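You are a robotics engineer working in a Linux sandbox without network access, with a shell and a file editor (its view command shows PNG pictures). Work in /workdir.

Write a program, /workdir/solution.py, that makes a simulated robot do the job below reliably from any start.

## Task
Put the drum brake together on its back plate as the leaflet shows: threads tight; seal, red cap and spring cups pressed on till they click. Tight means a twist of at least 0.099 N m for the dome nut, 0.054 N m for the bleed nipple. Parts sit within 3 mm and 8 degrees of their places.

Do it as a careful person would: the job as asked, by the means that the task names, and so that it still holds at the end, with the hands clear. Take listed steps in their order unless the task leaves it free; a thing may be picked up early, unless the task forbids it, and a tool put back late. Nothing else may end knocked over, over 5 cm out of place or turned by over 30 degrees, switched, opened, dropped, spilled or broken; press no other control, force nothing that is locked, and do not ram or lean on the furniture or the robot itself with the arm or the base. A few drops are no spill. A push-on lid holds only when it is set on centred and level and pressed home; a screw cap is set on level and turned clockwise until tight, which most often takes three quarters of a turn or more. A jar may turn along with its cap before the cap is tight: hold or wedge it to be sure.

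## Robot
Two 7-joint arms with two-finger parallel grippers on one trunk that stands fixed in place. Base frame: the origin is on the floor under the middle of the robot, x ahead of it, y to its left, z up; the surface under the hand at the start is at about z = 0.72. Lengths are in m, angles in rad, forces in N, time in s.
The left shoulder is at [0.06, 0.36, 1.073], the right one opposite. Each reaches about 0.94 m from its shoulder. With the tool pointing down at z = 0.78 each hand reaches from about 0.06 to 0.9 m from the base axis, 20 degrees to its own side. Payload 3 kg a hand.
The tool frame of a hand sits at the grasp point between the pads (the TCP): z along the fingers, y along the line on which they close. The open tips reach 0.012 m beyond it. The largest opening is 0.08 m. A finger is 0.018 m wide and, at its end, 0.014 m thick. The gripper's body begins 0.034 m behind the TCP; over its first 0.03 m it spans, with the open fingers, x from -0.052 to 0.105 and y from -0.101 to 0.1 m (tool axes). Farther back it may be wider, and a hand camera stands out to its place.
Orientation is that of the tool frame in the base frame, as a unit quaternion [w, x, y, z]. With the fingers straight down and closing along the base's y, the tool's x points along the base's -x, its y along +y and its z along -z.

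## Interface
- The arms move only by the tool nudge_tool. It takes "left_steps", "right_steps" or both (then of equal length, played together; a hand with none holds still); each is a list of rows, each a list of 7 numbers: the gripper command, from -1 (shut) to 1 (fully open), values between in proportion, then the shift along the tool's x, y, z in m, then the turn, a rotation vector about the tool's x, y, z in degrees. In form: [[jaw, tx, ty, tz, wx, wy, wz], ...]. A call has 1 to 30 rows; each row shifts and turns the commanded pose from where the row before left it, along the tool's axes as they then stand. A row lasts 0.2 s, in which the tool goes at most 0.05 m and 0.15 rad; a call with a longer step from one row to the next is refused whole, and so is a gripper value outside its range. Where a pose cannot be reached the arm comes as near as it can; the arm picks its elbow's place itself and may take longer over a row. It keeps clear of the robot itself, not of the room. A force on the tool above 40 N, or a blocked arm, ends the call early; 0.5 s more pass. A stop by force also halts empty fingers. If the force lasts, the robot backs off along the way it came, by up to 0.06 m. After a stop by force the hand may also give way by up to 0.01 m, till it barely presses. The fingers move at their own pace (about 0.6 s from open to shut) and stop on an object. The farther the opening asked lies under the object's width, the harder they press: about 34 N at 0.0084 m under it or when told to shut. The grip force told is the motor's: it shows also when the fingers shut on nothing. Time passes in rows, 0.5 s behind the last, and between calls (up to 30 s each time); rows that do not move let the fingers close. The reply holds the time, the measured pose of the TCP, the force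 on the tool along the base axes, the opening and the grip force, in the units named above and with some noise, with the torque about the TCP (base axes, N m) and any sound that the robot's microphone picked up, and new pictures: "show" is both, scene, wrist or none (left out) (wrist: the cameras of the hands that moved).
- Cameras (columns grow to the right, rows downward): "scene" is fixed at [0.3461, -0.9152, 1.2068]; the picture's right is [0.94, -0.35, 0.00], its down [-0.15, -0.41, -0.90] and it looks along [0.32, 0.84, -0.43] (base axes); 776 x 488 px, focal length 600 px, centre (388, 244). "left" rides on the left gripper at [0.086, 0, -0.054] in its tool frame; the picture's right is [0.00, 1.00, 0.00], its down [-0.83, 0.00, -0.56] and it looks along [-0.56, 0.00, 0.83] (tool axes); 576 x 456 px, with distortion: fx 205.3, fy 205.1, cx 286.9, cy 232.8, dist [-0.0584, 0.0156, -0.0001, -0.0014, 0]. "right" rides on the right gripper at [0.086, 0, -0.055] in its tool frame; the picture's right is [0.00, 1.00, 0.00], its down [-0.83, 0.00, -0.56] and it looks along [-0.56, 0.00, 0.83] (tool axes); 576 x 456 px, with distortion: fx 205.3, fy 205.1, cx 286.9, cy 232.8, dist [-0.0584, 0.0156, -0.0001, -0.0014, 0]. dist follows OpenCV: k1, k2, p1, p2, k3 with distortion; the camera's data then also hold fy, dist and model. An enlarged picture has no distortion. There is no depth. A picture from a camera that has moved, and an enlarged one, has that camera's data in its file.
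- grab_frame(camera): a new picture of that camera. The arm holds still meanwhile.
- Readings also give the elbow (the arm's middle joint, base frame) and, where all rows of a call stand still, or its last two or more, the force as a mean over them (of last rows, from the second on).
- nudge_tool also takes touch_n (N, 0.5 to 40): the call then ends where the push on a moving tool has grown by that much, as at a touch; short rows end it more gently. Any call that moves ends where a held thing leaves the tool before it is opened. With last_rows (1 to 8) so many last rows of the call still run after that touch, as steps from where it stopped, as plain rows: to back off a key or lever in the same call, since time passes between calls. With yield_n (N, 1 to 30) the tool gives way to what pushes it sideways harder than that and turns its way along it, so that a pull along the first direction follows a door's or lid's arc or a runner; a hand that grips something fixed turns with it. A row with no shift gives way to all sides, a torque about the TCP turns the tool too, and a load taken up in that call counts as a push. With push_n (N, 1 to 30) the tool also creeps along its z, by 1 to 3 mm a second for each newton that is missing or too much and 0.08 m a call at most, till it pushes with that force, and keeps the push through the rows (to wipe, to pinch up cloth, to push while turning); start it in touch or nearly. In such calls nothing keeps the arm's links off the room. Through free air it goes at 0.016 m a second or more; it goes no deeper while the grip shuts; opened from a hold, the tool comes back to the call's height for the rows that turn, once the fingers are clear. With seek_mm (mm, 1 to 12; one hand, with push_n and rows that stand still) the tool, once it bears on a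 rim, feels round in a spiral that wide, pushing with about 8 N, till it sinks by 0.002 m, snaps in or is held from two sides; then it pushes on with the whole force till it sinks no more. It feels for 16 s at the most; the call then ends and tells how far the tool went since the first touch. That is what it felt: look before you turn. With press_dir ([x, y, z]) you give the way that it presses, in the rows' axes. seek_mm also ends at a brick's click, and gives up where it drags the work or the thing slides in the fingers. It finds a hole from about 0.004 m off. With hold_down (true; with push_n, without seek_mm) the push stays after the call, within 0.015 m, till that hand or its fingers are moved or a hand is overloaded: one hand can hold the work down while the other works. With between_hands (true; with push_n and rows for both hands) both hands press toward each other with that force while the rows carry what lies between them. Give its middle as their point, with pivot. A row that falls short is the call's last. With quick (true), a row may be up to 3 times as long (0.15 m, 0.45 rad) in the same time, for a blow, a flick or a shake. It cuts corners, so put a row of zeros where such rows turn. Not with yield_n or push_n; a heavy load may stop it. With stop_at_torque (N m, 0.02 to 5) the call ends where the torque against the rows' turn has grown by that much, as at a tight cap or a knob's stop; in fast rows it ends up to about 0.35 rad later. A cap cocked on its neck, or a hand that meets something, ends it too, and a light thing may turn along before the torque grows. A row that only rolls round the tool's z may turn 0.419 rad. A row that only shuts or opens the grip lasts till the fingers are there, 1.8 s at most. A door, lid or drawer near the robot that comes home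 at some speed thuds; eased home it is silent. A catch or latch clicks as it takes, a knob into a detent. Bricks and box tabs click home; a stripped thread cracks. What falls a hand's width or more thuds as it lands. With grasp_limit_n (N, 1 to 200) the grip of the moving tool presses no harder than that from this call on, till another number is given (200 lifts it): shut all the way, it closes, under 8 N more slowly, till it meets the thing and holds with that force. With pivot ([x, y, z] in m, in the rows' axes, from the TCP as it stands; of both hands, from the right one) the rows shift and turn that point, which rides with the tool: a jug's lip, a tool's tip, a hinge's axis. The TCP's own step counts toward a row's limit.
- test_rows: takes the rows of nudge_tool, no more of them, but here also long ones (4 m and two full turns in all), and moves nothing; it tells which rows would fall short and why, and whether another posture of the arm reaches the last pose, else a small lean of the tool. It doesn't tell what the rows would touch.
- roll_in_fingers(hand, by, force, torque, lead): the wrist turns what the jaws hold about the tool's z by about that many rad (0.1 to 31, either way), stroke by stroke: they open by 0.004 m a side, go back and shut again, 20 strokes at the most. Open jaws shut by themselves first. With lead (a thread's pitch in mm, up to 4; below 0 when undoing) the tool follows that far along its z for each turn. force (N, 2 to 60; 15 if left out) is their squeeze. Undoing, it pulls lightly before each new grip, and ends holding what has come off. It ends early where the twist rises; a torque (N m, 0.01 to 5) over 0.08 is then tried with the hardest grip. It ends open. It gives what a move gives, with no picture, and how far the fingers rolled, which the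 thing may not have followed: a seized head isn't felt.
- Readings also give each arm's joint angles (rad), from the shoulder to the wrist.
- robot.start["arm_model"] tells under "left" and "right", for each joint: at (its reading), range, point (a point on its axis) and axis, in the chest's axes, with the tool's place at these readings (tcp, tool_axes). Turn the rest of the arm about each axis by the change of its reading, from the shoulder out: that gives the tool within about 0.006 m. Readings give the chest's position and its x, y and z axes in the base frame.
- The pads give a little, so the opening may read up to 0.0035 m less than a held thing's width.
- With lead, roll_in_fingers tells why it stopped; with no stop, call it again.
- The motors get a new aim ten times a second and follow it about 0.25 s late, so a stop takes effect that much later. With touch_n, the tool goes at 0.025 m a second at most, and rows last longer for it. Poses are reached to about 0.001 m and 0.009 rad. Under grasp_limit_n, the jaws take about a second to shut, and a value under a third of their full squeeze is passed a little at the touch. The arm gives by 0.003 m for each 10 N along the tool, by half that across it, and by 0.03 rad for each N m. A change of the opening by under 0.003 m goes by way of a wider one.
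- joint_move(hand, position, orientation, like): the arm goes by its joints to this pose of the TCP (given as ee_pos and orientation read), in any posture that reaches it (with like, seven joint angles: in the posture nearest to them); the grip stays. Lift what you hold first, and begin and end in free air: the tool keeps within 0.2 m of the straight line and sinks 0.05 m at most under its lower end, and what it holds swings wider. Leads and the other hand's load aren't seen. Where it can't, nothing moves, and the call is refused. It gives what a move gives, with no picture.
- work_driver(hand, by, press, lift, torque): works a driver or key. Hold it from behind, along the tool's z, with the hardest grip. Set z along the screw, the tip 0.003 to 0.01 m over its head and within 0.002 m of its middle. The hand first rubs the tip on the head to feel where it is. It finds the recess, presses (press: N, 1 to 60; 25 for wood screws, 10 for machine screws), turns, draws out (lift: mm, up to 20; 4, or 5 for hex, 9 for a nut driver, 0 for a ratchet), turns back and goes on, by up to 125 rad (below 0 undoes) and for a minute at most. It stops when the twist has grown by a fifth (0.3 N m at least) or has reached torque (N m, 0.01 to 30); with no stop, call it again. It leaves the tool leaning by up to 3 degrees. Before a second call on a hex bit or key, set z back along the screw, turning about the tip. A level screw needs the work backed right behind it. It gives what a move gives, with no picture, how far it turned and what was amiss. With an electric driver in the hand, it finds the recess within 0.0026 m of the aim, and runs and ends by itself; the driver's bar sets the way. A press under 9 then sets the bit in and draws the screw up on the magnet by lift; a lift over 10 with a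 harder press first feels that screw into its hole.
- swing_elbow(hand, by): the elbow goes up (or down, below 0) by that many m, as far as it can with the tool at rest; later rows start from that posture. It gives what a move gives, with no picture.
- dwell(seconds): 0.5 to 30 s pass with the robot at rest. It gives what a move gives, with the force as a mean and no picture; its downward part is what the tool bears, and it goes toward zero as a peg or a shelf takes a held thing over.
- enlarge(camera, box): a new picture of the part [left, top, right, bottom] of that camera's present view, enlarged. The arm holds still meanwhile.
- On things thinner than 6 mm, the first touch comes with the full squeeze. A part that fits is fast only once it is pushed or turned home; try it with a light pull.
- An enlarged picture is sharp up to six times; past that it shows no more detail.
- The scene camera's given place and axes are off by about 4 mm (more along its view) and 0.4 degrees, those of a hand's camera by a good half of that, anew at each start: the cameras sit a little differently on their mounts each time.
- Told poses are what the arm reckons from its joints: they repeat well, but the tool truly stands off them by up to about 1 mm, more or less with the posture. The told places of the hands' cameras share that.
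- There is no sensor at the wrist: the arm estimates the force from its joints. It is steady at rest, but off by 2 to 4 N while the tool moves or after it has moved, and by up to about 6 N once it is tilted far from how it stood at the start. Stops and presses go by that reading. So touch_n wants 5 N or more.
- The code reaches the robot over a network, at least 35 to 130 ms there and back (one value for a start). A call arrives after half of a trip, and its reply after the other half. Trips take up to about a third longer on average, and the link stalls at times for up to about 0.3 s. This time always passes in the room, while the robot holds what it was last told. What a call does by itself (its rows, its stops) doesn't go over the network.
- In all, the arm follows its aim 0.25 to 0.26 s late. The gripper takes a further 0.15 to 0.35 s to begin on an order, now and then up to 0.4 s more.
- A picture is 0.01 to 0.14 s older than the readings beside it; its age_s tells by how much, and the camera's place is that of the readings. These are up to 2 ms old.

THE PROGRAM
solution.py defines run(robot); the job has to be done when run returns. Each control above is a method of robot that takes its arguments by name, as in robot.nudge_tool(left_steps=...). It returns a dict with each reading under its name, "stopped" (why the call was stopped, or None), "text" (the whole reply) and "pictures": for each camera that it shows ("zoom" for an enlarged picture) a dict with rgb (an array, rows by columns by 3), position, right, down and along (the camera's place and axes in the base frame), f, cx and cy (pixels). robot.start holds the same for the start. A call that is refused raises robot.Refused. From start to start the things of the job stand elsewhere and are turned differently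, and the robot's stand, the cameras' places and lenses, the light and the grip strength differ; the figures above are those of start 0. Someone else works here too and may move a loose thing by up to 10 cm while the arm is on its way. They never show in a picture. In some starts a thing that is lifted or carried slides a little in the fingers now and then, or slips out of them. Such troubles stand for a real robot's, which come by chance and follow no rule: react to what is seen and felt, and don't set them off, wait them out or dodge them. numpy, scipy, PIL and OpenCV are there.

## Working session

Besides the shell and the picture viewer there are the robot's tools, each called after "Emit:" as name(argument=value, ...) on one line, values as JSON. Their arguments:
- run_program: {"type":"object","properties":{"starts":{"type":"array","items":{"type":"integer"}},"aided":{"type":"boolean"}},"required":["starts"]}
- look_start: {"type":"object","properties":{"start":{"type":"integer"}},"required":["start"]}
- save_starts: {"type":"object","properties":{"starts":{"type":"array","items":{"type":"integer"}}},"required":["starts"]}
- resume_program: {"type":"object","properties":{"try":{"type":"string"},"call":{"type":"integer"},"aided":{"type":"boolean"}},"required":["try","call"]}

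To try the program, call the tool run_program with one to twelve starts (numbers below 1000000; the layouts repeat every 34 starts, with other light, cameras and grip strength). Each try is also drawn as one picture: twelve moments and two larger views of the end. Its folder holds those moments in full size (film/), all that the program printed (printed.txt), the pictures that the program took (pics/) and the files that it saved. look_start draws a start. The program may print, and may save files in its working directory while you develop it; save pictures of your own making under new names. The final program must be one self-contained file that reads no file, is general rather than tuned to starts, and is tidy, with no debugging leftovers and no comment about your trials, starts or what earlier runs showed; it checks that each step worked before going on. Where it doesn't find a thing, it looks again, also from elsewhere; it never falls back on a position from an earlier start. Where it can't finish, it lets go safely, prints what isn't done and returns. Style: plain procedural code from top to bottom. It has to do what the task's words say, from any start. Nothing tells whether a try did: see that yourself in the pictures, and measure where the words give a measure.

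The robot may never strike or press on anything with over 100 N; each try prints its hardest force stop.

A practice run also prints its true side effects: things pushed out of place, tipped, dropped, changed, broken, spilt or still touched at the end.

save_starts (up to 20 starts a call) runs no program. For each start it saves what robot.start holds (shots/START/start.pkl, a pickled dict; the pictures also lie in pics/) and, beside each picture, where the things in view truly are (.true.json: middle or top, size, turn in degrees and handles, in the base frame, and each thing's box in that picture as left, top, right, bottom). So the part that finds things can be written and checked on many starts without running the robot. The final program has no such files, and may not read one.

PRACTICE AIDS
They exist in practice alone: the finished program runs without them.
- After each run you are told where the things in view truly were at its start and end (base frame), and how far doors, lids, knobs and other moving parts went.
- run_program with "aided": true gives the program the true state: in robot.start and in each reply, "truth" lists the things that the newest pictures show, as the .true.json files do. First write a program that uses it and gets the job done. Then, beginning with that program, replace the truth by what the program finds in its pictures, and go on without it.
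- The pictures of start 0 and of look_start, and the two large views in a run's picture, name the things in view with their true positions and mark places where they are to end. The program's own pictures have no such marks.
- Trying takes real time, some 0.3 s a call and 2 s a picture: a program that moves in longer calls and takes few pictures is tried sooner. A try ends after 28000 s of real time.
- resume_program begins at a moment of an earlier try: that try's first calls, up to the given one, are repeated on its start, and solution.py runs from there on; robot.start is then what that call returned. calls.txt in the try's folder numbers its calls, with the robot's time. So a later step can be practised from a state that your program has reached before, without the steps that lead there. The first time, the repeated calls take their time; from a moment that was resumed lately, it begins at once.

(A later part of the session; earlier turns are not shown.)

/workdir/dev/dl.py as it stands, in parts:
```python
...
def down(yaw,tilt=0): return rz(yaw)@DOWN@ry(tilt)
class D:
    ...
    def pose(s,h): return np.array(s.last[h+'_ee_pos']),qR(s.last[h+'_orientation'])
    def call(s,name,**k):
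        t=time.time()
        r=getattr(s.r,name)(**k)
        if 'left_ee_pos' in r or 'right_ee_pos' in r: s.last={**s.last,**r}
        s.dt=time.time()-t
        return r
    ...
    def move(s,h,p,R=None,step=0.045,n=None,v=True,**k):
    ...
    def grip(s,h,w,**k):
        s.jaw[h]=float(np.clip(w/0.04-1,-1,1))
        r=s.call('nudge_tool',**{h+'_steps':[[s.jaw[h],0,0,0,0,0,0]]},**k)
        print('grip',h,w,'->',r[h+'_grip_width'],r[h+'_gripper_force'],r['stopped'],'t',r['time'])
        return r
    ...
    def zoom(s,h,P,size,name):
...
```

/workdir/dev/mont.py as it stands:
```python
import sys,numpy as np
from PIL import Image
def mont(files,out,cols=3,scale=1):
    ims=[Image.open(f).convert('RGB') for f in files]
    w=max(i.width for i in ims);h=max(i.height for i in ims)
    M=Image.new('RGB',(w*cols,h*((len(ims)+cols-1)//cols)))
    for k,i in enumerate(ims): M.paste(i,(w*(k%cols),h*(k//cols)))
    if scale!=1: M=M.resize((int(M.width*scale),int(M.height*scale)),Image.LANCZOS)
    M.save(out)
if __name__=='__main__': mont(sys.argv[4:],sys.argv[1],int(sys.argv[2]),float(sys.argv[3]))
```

```bash
cd /workdir; head -24 runs/007_start0/printed.txt | cut -c1-200; cd runs/007_start0;  python3 ../../dev/mont.py ../../dev/m2.png 3 0.7 sc?.png
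```

```text
move left [0.45 0.35 1.  ] err mm [-0.4  0.  -0.1] deg [-0.23 -0.23  0.  ] F [-1.7, -1.8, -0.6] None t 2.4 wall 2.1
move right [ 0.681 -0.092  0.87 ] err mm [-0.6 -0.3  0.3] deg [ 0.   -0.11  0.16] F [-1.8, 0.4, -0.6] None t 5.0 wall 2.4
move right [ 0.681 -0.092  0.77 ] err mm [ 0.1  0.  -0.3] deg [-0.11 -0.    0.16] F [0.1, 0.3, 0.5] None t 6.4 wall 1.3
move right [ 0.681 -0.092  0.74 ] err mm [ 0.8  0.  17.5] deg [ 0.    0.   -0.41] F [-0.1, 0.8, 1.6] stopped in row 6 (right hand): the force on the tool changed by as much as was asked; the commanded
move right [ 0.6818 -0.092   0.7583] err mm [-0.1  0.1  0.4] deg [0.   0.   0.16] F [-1.1, 1.0, -0.4] None t 9.0 wall 1.0
grip right 0.0 -> 0.0598 33.3 None t 10.9
move right [ 0.6818 -0.092   0.7595] err mm [-0.1  0.1 -0.8] deg [0.   0.   0.16] F [1.2, 1.9, 0.4] None t 12.1 wall 1.8
[0.15, 0.49, 0.37] 0.0598 [([0.681, -0.092, 0.75], 0)]
move right [ 0.6818 -0.092   0.7615] err mm [-0.2  0.1 -2.6] deg [0.   0.   0.16] F [0.9, 1.3, -6.4] None t 14.4 wall 1.7
[-0.04, 1.27, -6.57] 0.0598 [([0.681, -0.092, 0.75], 0)]
move right [ 0.6818 -0.092   0.7635] err mm [-1.3 -0.6 -4.1] deg [-0.    0.11 -0.41] F [-1.2, 0.3, -16.0] None t 17.2 wall 2.6
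[-2.01, -0.28, -11.14] 0.0497 [([0.68, -0.092, 0.75], 0)]
move right [ 0.6818 -0.092   0.7655] err mm [0.4 0.  2.6] deg [-0.22 -0.12 -0.3 ] F [-0.4, -0.3, 0.3] stopped in row 1 (right hand): the held thing left the tool; the commanded pose is now the measure
[-0.52, 0.82, 0.69] 0.0 [([0.68, -0.092, 0.75], 0)]
move right [ 0.6818 -0.092   0.7675] err mm [ 0.3 -0.1 -0.4] deg [-0.23 -0.01 -0.3 ] F [-0.1, 0.4, 2.0] None t 20.9 wall 0.7
[-0.09, 0.14, 1.87] 0.0 [([0.68, -0.092, 0.75], 0)]
move right [ 0.6818 -0.092   0.7695] err mm [-0.9 -0.6  0.3] deg [0.22 0.12 0.27] F [-2.2, 0.5, 0.4] None t 23.2 wall 1.1
[-1.95, 0.14, 0.75] 0.0 [([0.68, -0.092, 0.75], 0)]
move right [ 0.6818 -0.092   0.7975] err mm [ 0.5  0.4 -0.1] deg [0.22 0.12 0.27] F [-0.9, -0.2, -1.2] None t 27.4 wall 2.6
[-0.79, -0.11, -1.0] 0.0
move right [ 0.7318 -0.022   0.7975] err mm [ 0.6 -0.8  0.3] deg [-0.15  0.06 -0.31] F [-1.7, -0.7, 1.1] None t 32.5 wall 4.0
move right [ 0.7318 -0.022   0.7525] err mm [-1.6  0.2  5.9] deg [-0.15  0.06 -0.31] F [-0.8, 0.0, 1.6] stopped in row 16 (right hand): the force on the tool changed by as much as was asked; the comma
grip right 0.08 -> 0.0799 0.0 None t 37.7
move right [ 0.7318 -0.022   0.9075] err mm [-0.7 -0.   0.2] deg [-0.01 -0.51 -0.31] F [0.3, -0.5, 1.3] None t 39.2 wall 1.6
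```

View /workdir/dev/m2.png

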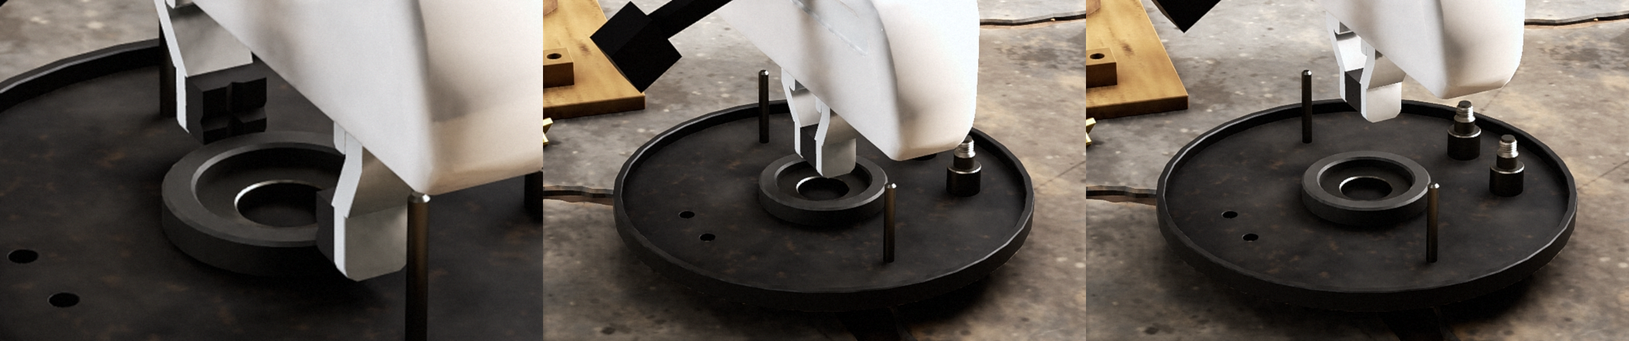

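```bash
cd /workdir; cat > solution.py <<'EOF'
import sys; sys.path.insert(0,'/workdir/dev')
from dl import *
def run(robot):
    d=D(robot)
    T={}
    for t in robot.start['truth']: T.setdefault(t['name'],[]).append(np.array(t['centre']))
    d.sc=robot.start['pictures']['scene']
    d.move('left',[0.45,0.35,1.0],down(0),v=False)
    C=T['brake back plate'][0]
    Y=50
    d.move('right',[C[0],C[1],0.87],down(Y),v=False)
    d.move('right',[C[0],C[1],0.77],down(Y),v=False)
    d.move('right',[C[0],C[1],0.74],down(Y),step=0.003,touch_n=6)
    p,R=d.pose('right')
    d.move('right',p+[0,0,0.001],down(Y))
    r=d.grip('right',0.0)
    for k in range(6):
        d.move('right',p+[0,0,0.003*(k+1)],down(Y),step=0.001,v=False)
        r=d.call('dwell',seconds=0.5); print(r['right_ee_pos'],r['right_mean force'],r['right_grip_width'],[ (t['centre'],t['tilt']) for t in r['truth'] if 'plate' in t['name']] if 'truth' in r else None)
    r=d.move('right',p+[0,0,0.04],down(Y),step=0.003)
    d.zoom('scene',p,0.25,'sc2')
    r=d.call('dwell',seconds=0.5); print(r['right_mean force'],r['right_grip_width'])
    d.move('right',p+[0.05,0.07,0.04],down(Y-45),step=0.006)
    d.move('right',p+[0.05,0.07,-0.005],down(Y-45),step=0.003,touch_n=8)
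    d.grip('right',0.08)
    d.move('right',p+[0.05,0.07,0.15],down(Y-45),v=False)
    Z=[0,0,0]
    for mode in 'ABCD':
      for P,yaw in (([0.55,-0.1,0.85],20),([0.65,0.05,0.85],-60),([0.5,-0.2,0.85],70)):
        P=np.array(P); G=down(yaw)
        d.move('right',P,G,v=False)
        out=[]
        for k in range(5):
            p,R=d.pose('right')
            e=R.T@(P-p); w=np.degrees(Rot.from_matrix(R.T@G).as_rotvec())
            if mode=='A': rows=[[1,*e,*Z]]
            if mode=='B':
                back=R.T@np.array([0.003,0.004,0.006])
                rows=[[1,*(back+e),*Z],[1,*Z,*Z],[1,*(-back/2),*Z],[1,*(-back/2),*Z]]
            if mode=='C':
                back=R.T@np.array([0.01,0.01,0.015]); b=np.array([1.5,1.5,2]); Q=Rot.from_rotvec(np.radians(b)).as_matrix()
                rows=[[1,*e,*w],[1,*back,*b],[1,*Z,*Z],[1,*(-Q.T@back),*(-b)]]
            if mode=='D':
                rows=[[1,*e,*Z]];u=R.T@np.array([1,1,1.])*0.001;last=0
                for a in (3,-2.2,1.6,-1.1,0.7,-0.4,0):
                    rows+=[[1,*(u*(a-last)),*Z]];last=a
            r=d.call('nudge_tool',right_steps=rows)
            p,R=d.pose('right'); out.append(' '.join('%4.1f'%x for x in (p-P)*1e3))
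        r=d.call('nudge_tool',right_steps=[[1,0,0,0.003,0,0,0]])
        p,R=d.pose('right'); out.append('dn '+' '.join('%4.1f'%x for x in (p-P)*1e3))
        print(mode,' | '.join(out),np.round(np.degrees(Rot.from_matrix(R@G.T).as_rotvec()),1))
EOF
```

```text
(no output)
```

Emit:
run_program(starts=[0], aided=true)

```text
start 0: the program ran to its end; ended at 175 s after 109 calls; force stops 0; side effects: none; picture: runs/008_start0/film.png
truly, at the start (base frame, m): brake back plate middle [0.681, -0.092, 0.75], turned 95.0 degrees; brake shoe middle [0.576, 0.311, 0.744], turned 84.0 degrees; steady spring middle [0.655, -0.332, 0.736], turned -26.0 degrees; brake shoe middle [0.566, 0.219, 0.744], turned -96.0 degrees; steady spring middle [0.483, -0.062, 0.727], turned -6.0 degrees; adjuster strut middle [0.531, 0.04, 0.729], turned 19.0 degrees; anchor link middle [0.594, -0.449, 0.741], turned -92.0 degrees; wheel cylinder middle [0.467, -0.205, 0.742], turned -165.0 degrees; dome nut middle [0.483, -0.148, 0.728], turned 121.0 degrees; spring cup middle [0.536, -0.395, 0.739], turned -92.0 degrees; dome nut middle [0.645, -0.263, 0.737], turned 8.0 degrees; spring cup middle [0.534, -0.457, 0.739], turned -92.0 degrees; bleed nipple middle [0.448, -0.385, 0.731], turned -38.0 degrees; dust cap middle [0.809, -0.448, 0.727], turned -2.0 degrees; hub seal middle [0.444, -0.011, 0.726], turned 166.0 degrees; spring board middle [0.597, -0.366, 0.729], turned -92.0 degrees
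truly, at the end (base frame, m): brake back plate middle [0.682, -0.104, 0.75], turned 90.0 degrees; brake shoe middle [0.576, 0.311, 0.744], turned 84.0 degrees; steady spring middle [0.655, -0.332, 0.736], turned -26.0 degrees; brake shoe middle [0.566, 0.219, 0.744], turned -96.0 degrees; steady spring middle [0.483, -0.062, 0.727], turned -6.0 degrees; adjuster strut middle [0.531, 0.04, 0.729], turned 19.0 degrees; anchor link middle [0.594, -0.449, 0.741], turned -92.0 degrees; wheel cylinder middle [0.467, -0.205, 0.742], turned -165.0 degrees; dome nut middle [0.483, -0.148, 0.728], turned 121.0 degrees; spring cup middle [0.536, -0.395, 0.739], turned -92.0 degrees; dome nut middle [0.645, -0.263, 0.737], turned 8.0 degrees; spring cup middle [0.534, -0.457, 0.739], turned -92.0 degrees; bleed nipple middle [0.448, -0.385, 0.731], turned -38.0 degrees; dust cap middle [0.809, -0.448, 0.727], turned -2.0 degrees; hub seal middle [0.444, -0.011, 0.726], turned 166.0 degrees; spring board middle [0.597, -0.366, 0.729], turned -92.0 degrees
, 0.5] 0.0595 [([0.681, -0.092, 0.75], 0)]
[0.6808, -0.0931, 0.7547] [-1.11, 3.32, -8.51] 0.0595 [([0.681, -0.093, 0.75], 0)]
[0.6849, -0.0916, 0.77] [-0.91, 0.72, 0.97] 0.0 [([0.684, -0.093, 0.75], 0)]
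[0.6821, -0.0928, 0.7653] [-1.44, 0.05, 0.84] 0.0 [([0.684, -0.093, 0.75], 0)]
[0.6812, -0.0925, 0.7676] [-0.06, 0.56, 0.8] 0.0 [([0.684, -0.093, 0.75], 0)]
[0.6812, -0.0919, 0.771] [-2.13, 1.46, -1.24] 0.0 [([0.684, -0.093, 0.75], 0)]
move right [ 0.6815 -0.0925  0.7928] err mm [ 0.3 -0.5 -0.3] deg [-0.15  0.06 -0.2 ] F [-0.6, -1.7, -0.6] None t 30.3 wall 3.2
[-0.09, -1.35, 0.14] 0.0
move right [ 0.7315 -0.0225  0.7928] err mm [-0.2  0.9 -0.5] deg [0.33 0.36 0.04] F [-1.4, -0.7, -0.3] None t 35.4 wall 3.1
move right [ 0.7315 -0.0225  0.7478] err mm [-0.3 -1.4 10.7] deg [ 0.12 -0.11  0.04] F [0.2, 1.1, 2.4] stopped in row 13 (right hand): the force on the tool changed by as much as was asked; the commanded pose now lies on the row's line, as far along as the tool got t 38.6 wall 3.5
grip right 0.08 -> 0.0797 0.1 None t 40.0
A -0.3 -1.4 -0.1 |  0.4  0.4  0.2 |  0.3  0.2  0.1 | -1.0 -0.5  0.4 |  0.4  0.2 -1.1 | dn  0.5  0.0 -3.4 [ 0.1 -0.1 -0.1]
A  0.1  0.0 -0.3 |  0.2  0.1  0.6 |  0.1  0.2 -0.9 |  0.2  0.2  0.4 | -0.2 -0.7  0.6 | dn -0.3 -0.4 -3.3 [-0.1  0.2  0.2]
A -0.3  0.0 -0.6 |  0.9  1.0  0.1 |  0.1 -0.8  0.1 | -0.4  0.7 -0.1 |  0.3 -0.7 -0.1 | dn  0.5 -0.6 -3.1 [0.  0.2 0. ]
B  0.0 -0.1  0.5 | -0.2 -0.4  0.0 |  0.2  0.2  0.3 |  0.7 -0.2 -0.8 | -1.0  0.2  0.8 | dn -0.6  0.5 -2.3 [ 0.  -0.2  0.2]
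B  0.6 -0.4 -0.3 | -0.1  0.1  0.3 | -0.4 -0.2 -0.5 |  1.0 -0.2 -0.6 | -0.3  0.1  0.2 | dn -0.2  0.3 -2.1 [ 0.1 -0.1 -0. ]
B  0.2 -0.7  0.2 | -0.5  0.3 -0.6 |  0.5  0.2  0.1 |  0.3 -0.3  0.1 | -0.3 -0.4 -0.1 | dn -0.1  0.1 -2.7 [ 0.  -0.3 -0.4]
C -0.1  0.3  0.7 | -0.3  0.0  0.3 |  0.4  0.5 -0.5 | -0.6 -0.3 -0.3 |  0.2  0.1  0.1 | dn  0.5 -0.3 -2.7 [-0.1  0.3 -0.4]
C  0.1  0.2  1.4 | -0.3 -0.9 -0.7 |  0.0  0.3  0.5 |  0.3  0.3 -0.5 |  0.1  0.2  0.4 | dn -0.2  0.3 -3.3 [-0.1 -0.1 -0.1]
C -0.2  0.1  0.2 | -0.4 -0.3  0.2 |  0.0  0.4 -0.7 |  0.3 -0.2  0.2 |  0.0 -0.2  0.5 | dn  0.0 -0.4 -2.2 [-0.  -0.2  0.3]
D -0.8 -0.3  0.2 |  0.1  0.1  0.7 |  0.4  0.4 -0.7 | -0.6 -1.0  0.8 |  0.4  0.4 -0.6 | dn  0.3  0.6 -3.1 [ 0.1  0.4 -0.2]
D  0.9 -0.4  0.8 | -0.6  0.2 -0.6 |  0.3  0.0  0.4 |  0.3 -0.5 -0.7 | -0.5  0.2  0.8 | dn -0.4  0.2 -2.3 [ 0.  -0.4  0.1]
D  0.0  0.5  0.1 | -0.4 -0.3  0.2 |  0.2 -0.2 -0.2 |  0.2  0.1  0.1 | -0.1  0.0  0.0 | dn  0.0 -0.4 -2.3 [-0.2  0.1 -0.2]
```

```bash
cd /workdir; head -12 runs/008_start0/printed.txt | cut -c1-200
```

```text
move right [ 0.681 -0.092  0.74 ] err mm [ 0.5 -0.5 12.8] deg [-0.15  0.06 -0.1 ] F [-1.3, 0.9, 1.1] stopped in row 8 (right hand): the force on the tool changed by as much as was asked; the commanded
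move right [ 0.6815 -0.0925  0.7538] err mm [-0.1 -0.2 -0.1] deg [-0.26  0.01 -0.1 ] F [-1.0, 0.2, -0.2] None t 9.9 wall 1.0
grip right 0.0 -> 0.0595 33.8 None t 11.8
[0.6807, -0.0924, 0.7542] [-1.15, 2.66, 0.5] 0.0595 [([0.681, -0.092, 0.75], 0)]
[0.6808, -0.0931, 0.7547] [-1.11, 3.32, -8.51] 0.0595 [([0.681, -0.093, 0.75], 0)]
[0.6849, -0.0916, 0.77] [-0.91, 0.72, 0.97] 0.0 [([0.684, -0.093, 0.75], 0)]
[0.6821, -0.0928, 0.7653] [-1.44, 0.05, 0.84] 0.0 [([0.684, -0.093, 0.75], 0)]
[0.6812, -0.0925, 0.7676] [-0.06, 0.56, 0.8] 0.0 [([0.684, -0.093, 0.75], 0)]
[0.6812, -0.0919, 0.771] [-2.13, 1.46, -1.24] 0.0 [([0.684, -0.093, 0.75], 0)]
move right [ 0.6815 -0.0925  0.7928] err mm [ 0.3 -0.5 -0.3] deg [-0.15  0.06 -0.2 ] F [-0.6, -1.7, -0.6] None t 30.3 wall 3.2
[-0.09, -1.35, 0.14] 0.0
move right [ 0.7315 -0.0225  0.7928] err mm [-0.2  0.9 -0.5] deg [0.33 0.36 0.04] F [-1.4, -0.7, -0.3] None t 35.4 wall 3.1
```

```bash
cd /workdir; cat > solution.py <<'EOF'
import sys; sys.path.insert(0,'/workdir/dev')
from dl import *
def run(robot):
    d=D(robot)
    T={}
    for t in robot.start['truth']: T.setdefault(t['name'],[]).append(np.array(t['centre']))
    d.sc=robot.start['pictures']['scene']
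    d.move('left',[0.45,0.35,1.0],down(0),v=False)
    C=T['brake back plate'][0]
    d.move('right',[0.6,-0.2,0.86],down(0),v=False)
    d.move('right',[0.56,-0.1,0.80],down(10,-15),v=False)
    d.move('right',[0.555,-0.1,0.745],down(10,-12),v=False)
    d.zoom('right',C,0.25,'side0')
    d.move('right',[0.56,-0.1,0.86],down(10),v=False)
    Y=50
    d.move('right',[C[0],C[1],0.87],down(Y),v=False)
    d.move('right',[C[0],C[1],0.77],down(Y),v=False)
    d.move('right',[C[0],C[1],0.74],down(Y),step=0.003,touch_n=6)
    p,R=d.pose('right')
    d.move('right',p+[0,0,0.001],down(Y),v=False)
    r=d.grip('right',0.0)
    def rep():
        r=d.call('dwell',seconds=0.5); print(r['right_ee_pos'],r['right_mean force'],r['right_moment'],r['right_grip_width'],[ (t['centre'],t['yaw']) for t in r['truth'] if 'plate' in t['name']] if 'truth' in r else None)
    for k in range(3):
        r=d.move('right',p+[0.01*(k+1),0,0.001],down(Y),step=0.002); rep()
    r=d.move('right',p+[0.06,0.06,0.001],down(Y),step=0.004); rep()
    r=d.move('right',p+[0.06,0.06,0.001],down(Y-40),n=15); rep()
    d.grip('right',0.08)
    d.move('right',p+[0.06,0.06,0.15],down(Y-45),v=False)
    Z=[0,0,0]
    for mode,step,gain in (('E',0.002,0.7),('F',0.001,0.5),('G',0.002,0.0)):
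      for P,yaw in (([0.55,-0.1,0.87],20),([0.65,0.05,0.87],-60),([0.5,-0.2,0.87],70)):
        P=np.array(P); G=down(yaw)
        d.move('right',P,G,v=False)
        out=[]
        for k in range(9):
            p,R=d.pose('right')
            e=R.T@((P-p)*[gain,gain,0]+[0,0,-step])
            r=d.call('nudge_tool',right_steps=[[1,*e,*Z]])
            p,R=d.pose('right'); out.append(' '.join('%4.1f'%x for x in (p-P)[:2]*1e3))
        print(mode,'|'.join(out))
EOF
```

```text
(no output)
```

Emit:
run_program(starts=[0], aided=true)

```text
start 0: the program ran to its end; ended at 131 s after 113 calls; force stops 0; side effects: none; picture: runs/009_start0/film.png
truly, at the start (base frame, m): brake back plate middle [0.681, -0.092, 0.75], turned 95.0 degrees; brake shoe middle [0.576, 0.311, 0.744], turned 84.0 degrees; steady spring middle [0.655, -0.332, 0.736], turned -26.0 degrees; brake shoe middle [0.566, 0.219, 0.744], turned -96.0 degrees; steady spring middle [0.483, -0.062, 0.727], turned -6.0 degrees; adjuster strut middle [0.531, 0.04, 0.729], turned 19.0 degrees; anchor link middle [0.594, -0.449, 0.741], turned -92.0 degrees; wheel cylinder middle [0.467, -0.205, 0.742], turned -165.0 degrees; dome nut middle [0.483, -0.148, 0.728], turned 121.0 degrees; spring cup middle [0.536, -0.395, 0.739], turned -92.0 degrees; dome nut middle [0.645, -0.263, 0.737], turned 8.0 degrees; spring cup middle [0.534, -0.457, 0.739], turned -92.0 degrees; bleed nipple middle [0.448, -0.385, 0.731], turned -38.0 degrees; dust cap middle [0.809, -0.448, 0.727], turned -2.0 degrees; hub seal middle [0.444, -0.011, 0.726], turned 166.0 degrees; spring board middle [0.597, -0.366, 0.729], turned -92.0 degrees
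truly, at the end (base frame, m): brake back plate middle [0.738, -0.029, 0.75], turned 62.0 degrees; brake shoe middle [0.576, 0.311, 0.744], turned 84.0 degrees; steady spring middle [0.655, -0.332, 0.736], turned -26.0 degrees; brake shoe middle [0.566, 0.219, 0.744], turned -96.0 degrees; steady spring middle [0.483, -0.062, 0.727], turned -6.0 degrees; adjuster strut middle [0.531, 0.04, 0.729], turned 19.0 degrees; anchor link middle [0.594, -0.449, 0.741], turned -92.0 degrees; wheel cylinder middle [0.467, -0.205, 0.742], turned -165.0 degrees; dome nut middle [0.483, -0.148, 0.728], turned 121.0 degrees; spring cup middle [0.536, -0.395, 0.739], turned -92.0 degrees; dome nut middle [0.645, -0.263, 0.737], turned 8.0 degrees; spring cup middle [0.534, -0.457, 0.739], turned -92.0 degrees; bleed nipple middle [0.448, -0.385, 0.731], turned -38.0 degrees; dust cap middle [0.809, -0.448, 0.727], turned -2.0 degrees; hub seal middle [0.444, -0.011, 0.726], turned 166.0 degrees; spring board middle [0.597, -0.366, 0.729], turned -92.0 degrees
move right [ 0.681 -0.092  0.74 ] err mm [ 0.7 -0.2 12.6] deg [ 0.1   0.05 -0.1 ] F [-0.2, -0.5, 0.8] stopped in row 9 (right hand): the force on the tool changed by as much as was asked; the commanded pose now lies on the row's line, as far along as the tool got t 15.6 wall 2.0
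grip right 0.0 -> 0.0595 33.8 None t 18.3
move right [ 0.6917 -0.0922  0.7536] err mm [-2.6  0.9 -0.6] deg [-0.1   0.21 -0.1 ] F [-10.5, 2.2, 1.2] None t 20.1 wall 3.6
[0.6894, -0.0913, 0.753] [-11.08, 1.37, 3.0] [0.06, 0.05, 0.06] 0.0595 [([0.689, -0.092, 0.75], 96.0)]
move right [ 0.7017 -0.0922  0.7536] err mm [ 0.3 -0.1 -0.3] deg [-0.1   0.21 -0.2 ] F [-11.0, 1.8, 0.4] None t 23.3 wall 3.3
[0.7022, -0.0923, 0.7533] [-10.24, 1.82, 0.84] [-0.21, -0.4, -0.24] 0.059 [([0.701, -0.093, 0.75], 99.0)]
move right [ 0.7117 -0.0922  0.7536] err mm [-0.5 -0.4  0. ] deg [ 0.15 -0.06  0.31] F [-10.5, 1.0, 0.8] None t 26.0 wall 3.9
[0.7114, -0.0927, 0.7536] [-11.02, 1.64, 0.51] [-0.16, -0.59, -0.31] 0.0586 [([0.71, -0.094, 0.75], 102.0)]
move right [ 0.7417 -0.0322  0.7536] err mm [ 2.6 -3.3 -0.6] deg [-0.05  0.1   0.05] F [-3.8, -6.3, 0.9] None t 31.1 wall 7.6
[0.7443, -0.0355, 0.753] [-4.4, -6.69, 1.0] [-0.12, -0.46, -0.13] 0.0583 [([0.742, -0.038, 0.75], 102.0)]
move right [ 0.7417 -0.0322  0.7536] err mm [0.4 3.5 1.1] deg [ 0.03 -0.34  0.33] F [-0.3, 0.2, 1.1] None t 36.0 wall 6.9
[0.7421, -0.0288, 0.7547] [-0.24, 0.45, 0.88] [0.06, -0.23, -0.03] 0.0583 [([0.738, -0.029, 0.75], 62.0)]
grip right 0.08 -> 0.0799 0.0 None t 38.3
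E  0.7  0.8| 0.4 -0.2|-0.1 -0.1| 0.0 -0.1| 0.0  0.0| 0.1 -0.1|-0.2  0.0|-0.1 -0.1| 0.2  1.1
E  0.8 -0.8| 0.0  0.7|-0.1 -0.5|-0.3 -0.2| 0.2  0.4| 0.1  0.1| 0.0  0.1| 0.1  0.0| 0.0  0.0
E -0.4  1.0|-0.6 -0.5| 0.1 -0.4| 0.3  0.1| 0.3  0.2| 0.1  0.3| 0.0  0.3|-0.3 -0.9| 0.1  0.1
F  0.3  0.4| 0.1  0.4| 0.1  0.5|-0.2 -0.7| 0.3  0.4| 0.2  0.4|-1.0 -0.4| 0.0 -0.6| 0.2  0.4
F  0.0 -0.3|-0.2 -0.1| 0.2  0.8|-0.3 -0.2| 0.0 -0.3|-0.2 -0.2| 0.1 -0.3| 0.3  0.9|-0.4 -0.1
F  0.6  0.1|-0.3  0.6|-0.6 -0.2| 0.0  0.0|-0.1 -0.1| 0.0  0.0| 0.2  0.1| 0.1 -0.1| 0.0 -0.1
G  0.1 -0.1| 0.3 -0.2| 0.0 -0.3| 0.1 -0.2| 0.2 -0.2| 0.0 -0.1| 0.1  0.0| 0.0 -0.2| 0.1  0.0
G  0.6 -0.2| 0.7 -0.2| 0.7 -0.3| 0.5 -0.2| 0.6 -0.3| 0.6 -0.2| 0.7 -0.1| 0.5 -0.1| 0.7 -0.2
G -0.4 -0.3|-0.4  0.0|-0.4 -0.3|-0.2 -0.4|-0.4  0.0|-0.4 -0.2|-0.6 -0.2|-0.3 -0.2|-0.4 -0.1
```

```bash
cd /workdir; head -6 runs/009_start0/printed.txt | cut -c1-200
```

```text
move right [ 0.681 -0.092  0.74 ] err mm [ 0.7 -0.2 12.6] deg [ 0.1   0.05 -0.1 ] F [-0.2, -0.5, 0.8] stopped in row 9 (right hand): the force on the tool changed by as much as was asked; the commande
grip right 0.0 -> 0.0595 33.8 None t 18.3
move right [ 0.6917 -0.0922  0.7536] err mm [-2.6  0.9 -0.6] deg [-0.1   0.21 -0.1 ] F [-10.5, 2.2, 1.2] None t 20.1 wall 3.6
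[0.6894, -0.0913, 0.753] [-11.08, 1.37, 3.0] [0.06, 0.05, 0.06] 0.0595 [([0.689, -0.092, 0.75], 96.0)]
move right [ 0.7017 -0.0922  0.7536] err mm [ 0.3 -0.1 -0.3] deg [-0.1   0.21 -0.2 ] F [-11.0, 1.8, 0.4] None t 23.3 wall 3.3
[0.7022, -0.0923, 0.7533] [-10.24, 1.82, 0.84] [-0.21, -0.4, -0.24] 0.059 [([0.701, -0.093, 0.75], 99.0)]
```

View /workdir/runs/009_start0/side0.png

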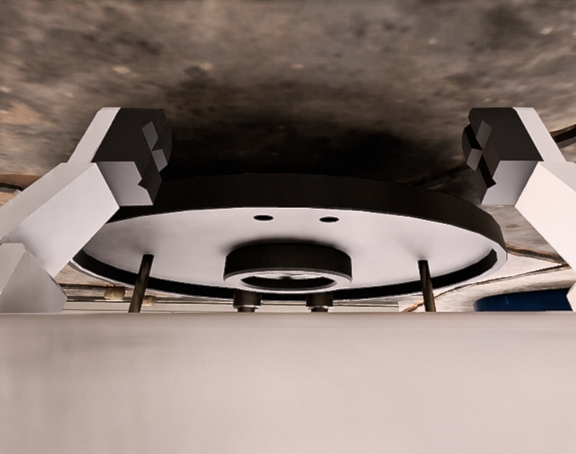

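```bash
cd /workdir; cat > solution.py <<'EOF'
import sys; sys.path.insert(0,'/workdir/dev')
from dl import *
import json
def run(robot):
    d=D(robot)
    T=[t for t in robot.start['truth']]
    pickle.dump(robot.start,open('start.pkl','wb'))
    park={'left':[0.38,0.5,1.0],'right':[0.38,-0.5,1.0]}
    def mv(h,p,R):
        for k in range(3):
            r=d.move(h,p,R,v=False)
            if np.linalg.norm(d.pose(h)[0]-p)<0.004: return True
            print('short',h,p,[l for l in r['text'].split('\n') if 'short' in l or 'row' in l])
        return False
    for h in park:
        mv(h,park[h],down(0))
    for h,ys in (('left',[0.44,0.22]),('right',[-0.42,-0.21,0])):
        p,R=d.pose(h)
        d.zoom(h,p+R@np.array([0,0.047,0]),0.05,f'fing_{h}_0')
        d.zoom(h,p+R@np.array([0,-0.047,0]),0.05,f'fing_{h}_1')
        w0=d.last[h+'_grip_width']
        d.grip(h,0.0)
        d.zoom(h,p,0.05,f'fing_{h}_2')
        json.dump([w0,d.last[h+'_grip_width']],open(f'fing_{h}.json','w'))
        d.grip(h,0.08)
        for i,y in enumerate(ys):
            for x in [0.43,0.62,0.81][::(-1)**i]:
                mv(h,np.array([x-0.074,y,0.965]),down(0))
                d.zoom(h,[x,y,0.72],0.28,f'sv_{x}_{y}')
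        for k,t in enumerate(T):
            c=np.array(t['centre']); n=t['name'].replace(' ','')
            left=n in('brakeshoe','adjusterstrut','shoeboard') or (c[1]>0.1 and n!='brakebackplate')
            if left!=(h=='left'): continue
            sh=np.array([0.06,0.36 if left else -0.36]); v=c[:2]-sh; r=np.linalg.norm(v); az=np.degrees(np.arctan2(v[1],v[0]))
            size=max(t['size'])*1.25+0.03
            for j,(dy,hh) in enumerate(((-25,0.09),(35,0.06))):
                if size>0.2: hh+=0.07
                tcp=c+[0,0,hh]; tcp[2]=max(tcp[2],0.80)
                if r>0.76: tcp[:2]-=v/r*(r-0.76)
                if j==0: mv(h,np.r_[d.pose(h)[0][:2],0.86],d.pose(h)[1]); mv(h,np.r_[tcp[:2],max(0.86,tcp[2])],down(az+dy))
                mv(h,tcp,down(az+dy))
                d.zoom(h,c,size,f'cu_{n}_{k}_{j}')
                pickle.dump((t,d.last.get('truth')),open(f'cu_{n}_{k}_{j}.truth','wb'))
        mv(h,np.r_[d.pose(h)[0][:2],0.95],d.pose(h)[1])
        mv(h,park[h],down(0))
EOF
```

```text
(no output)
```

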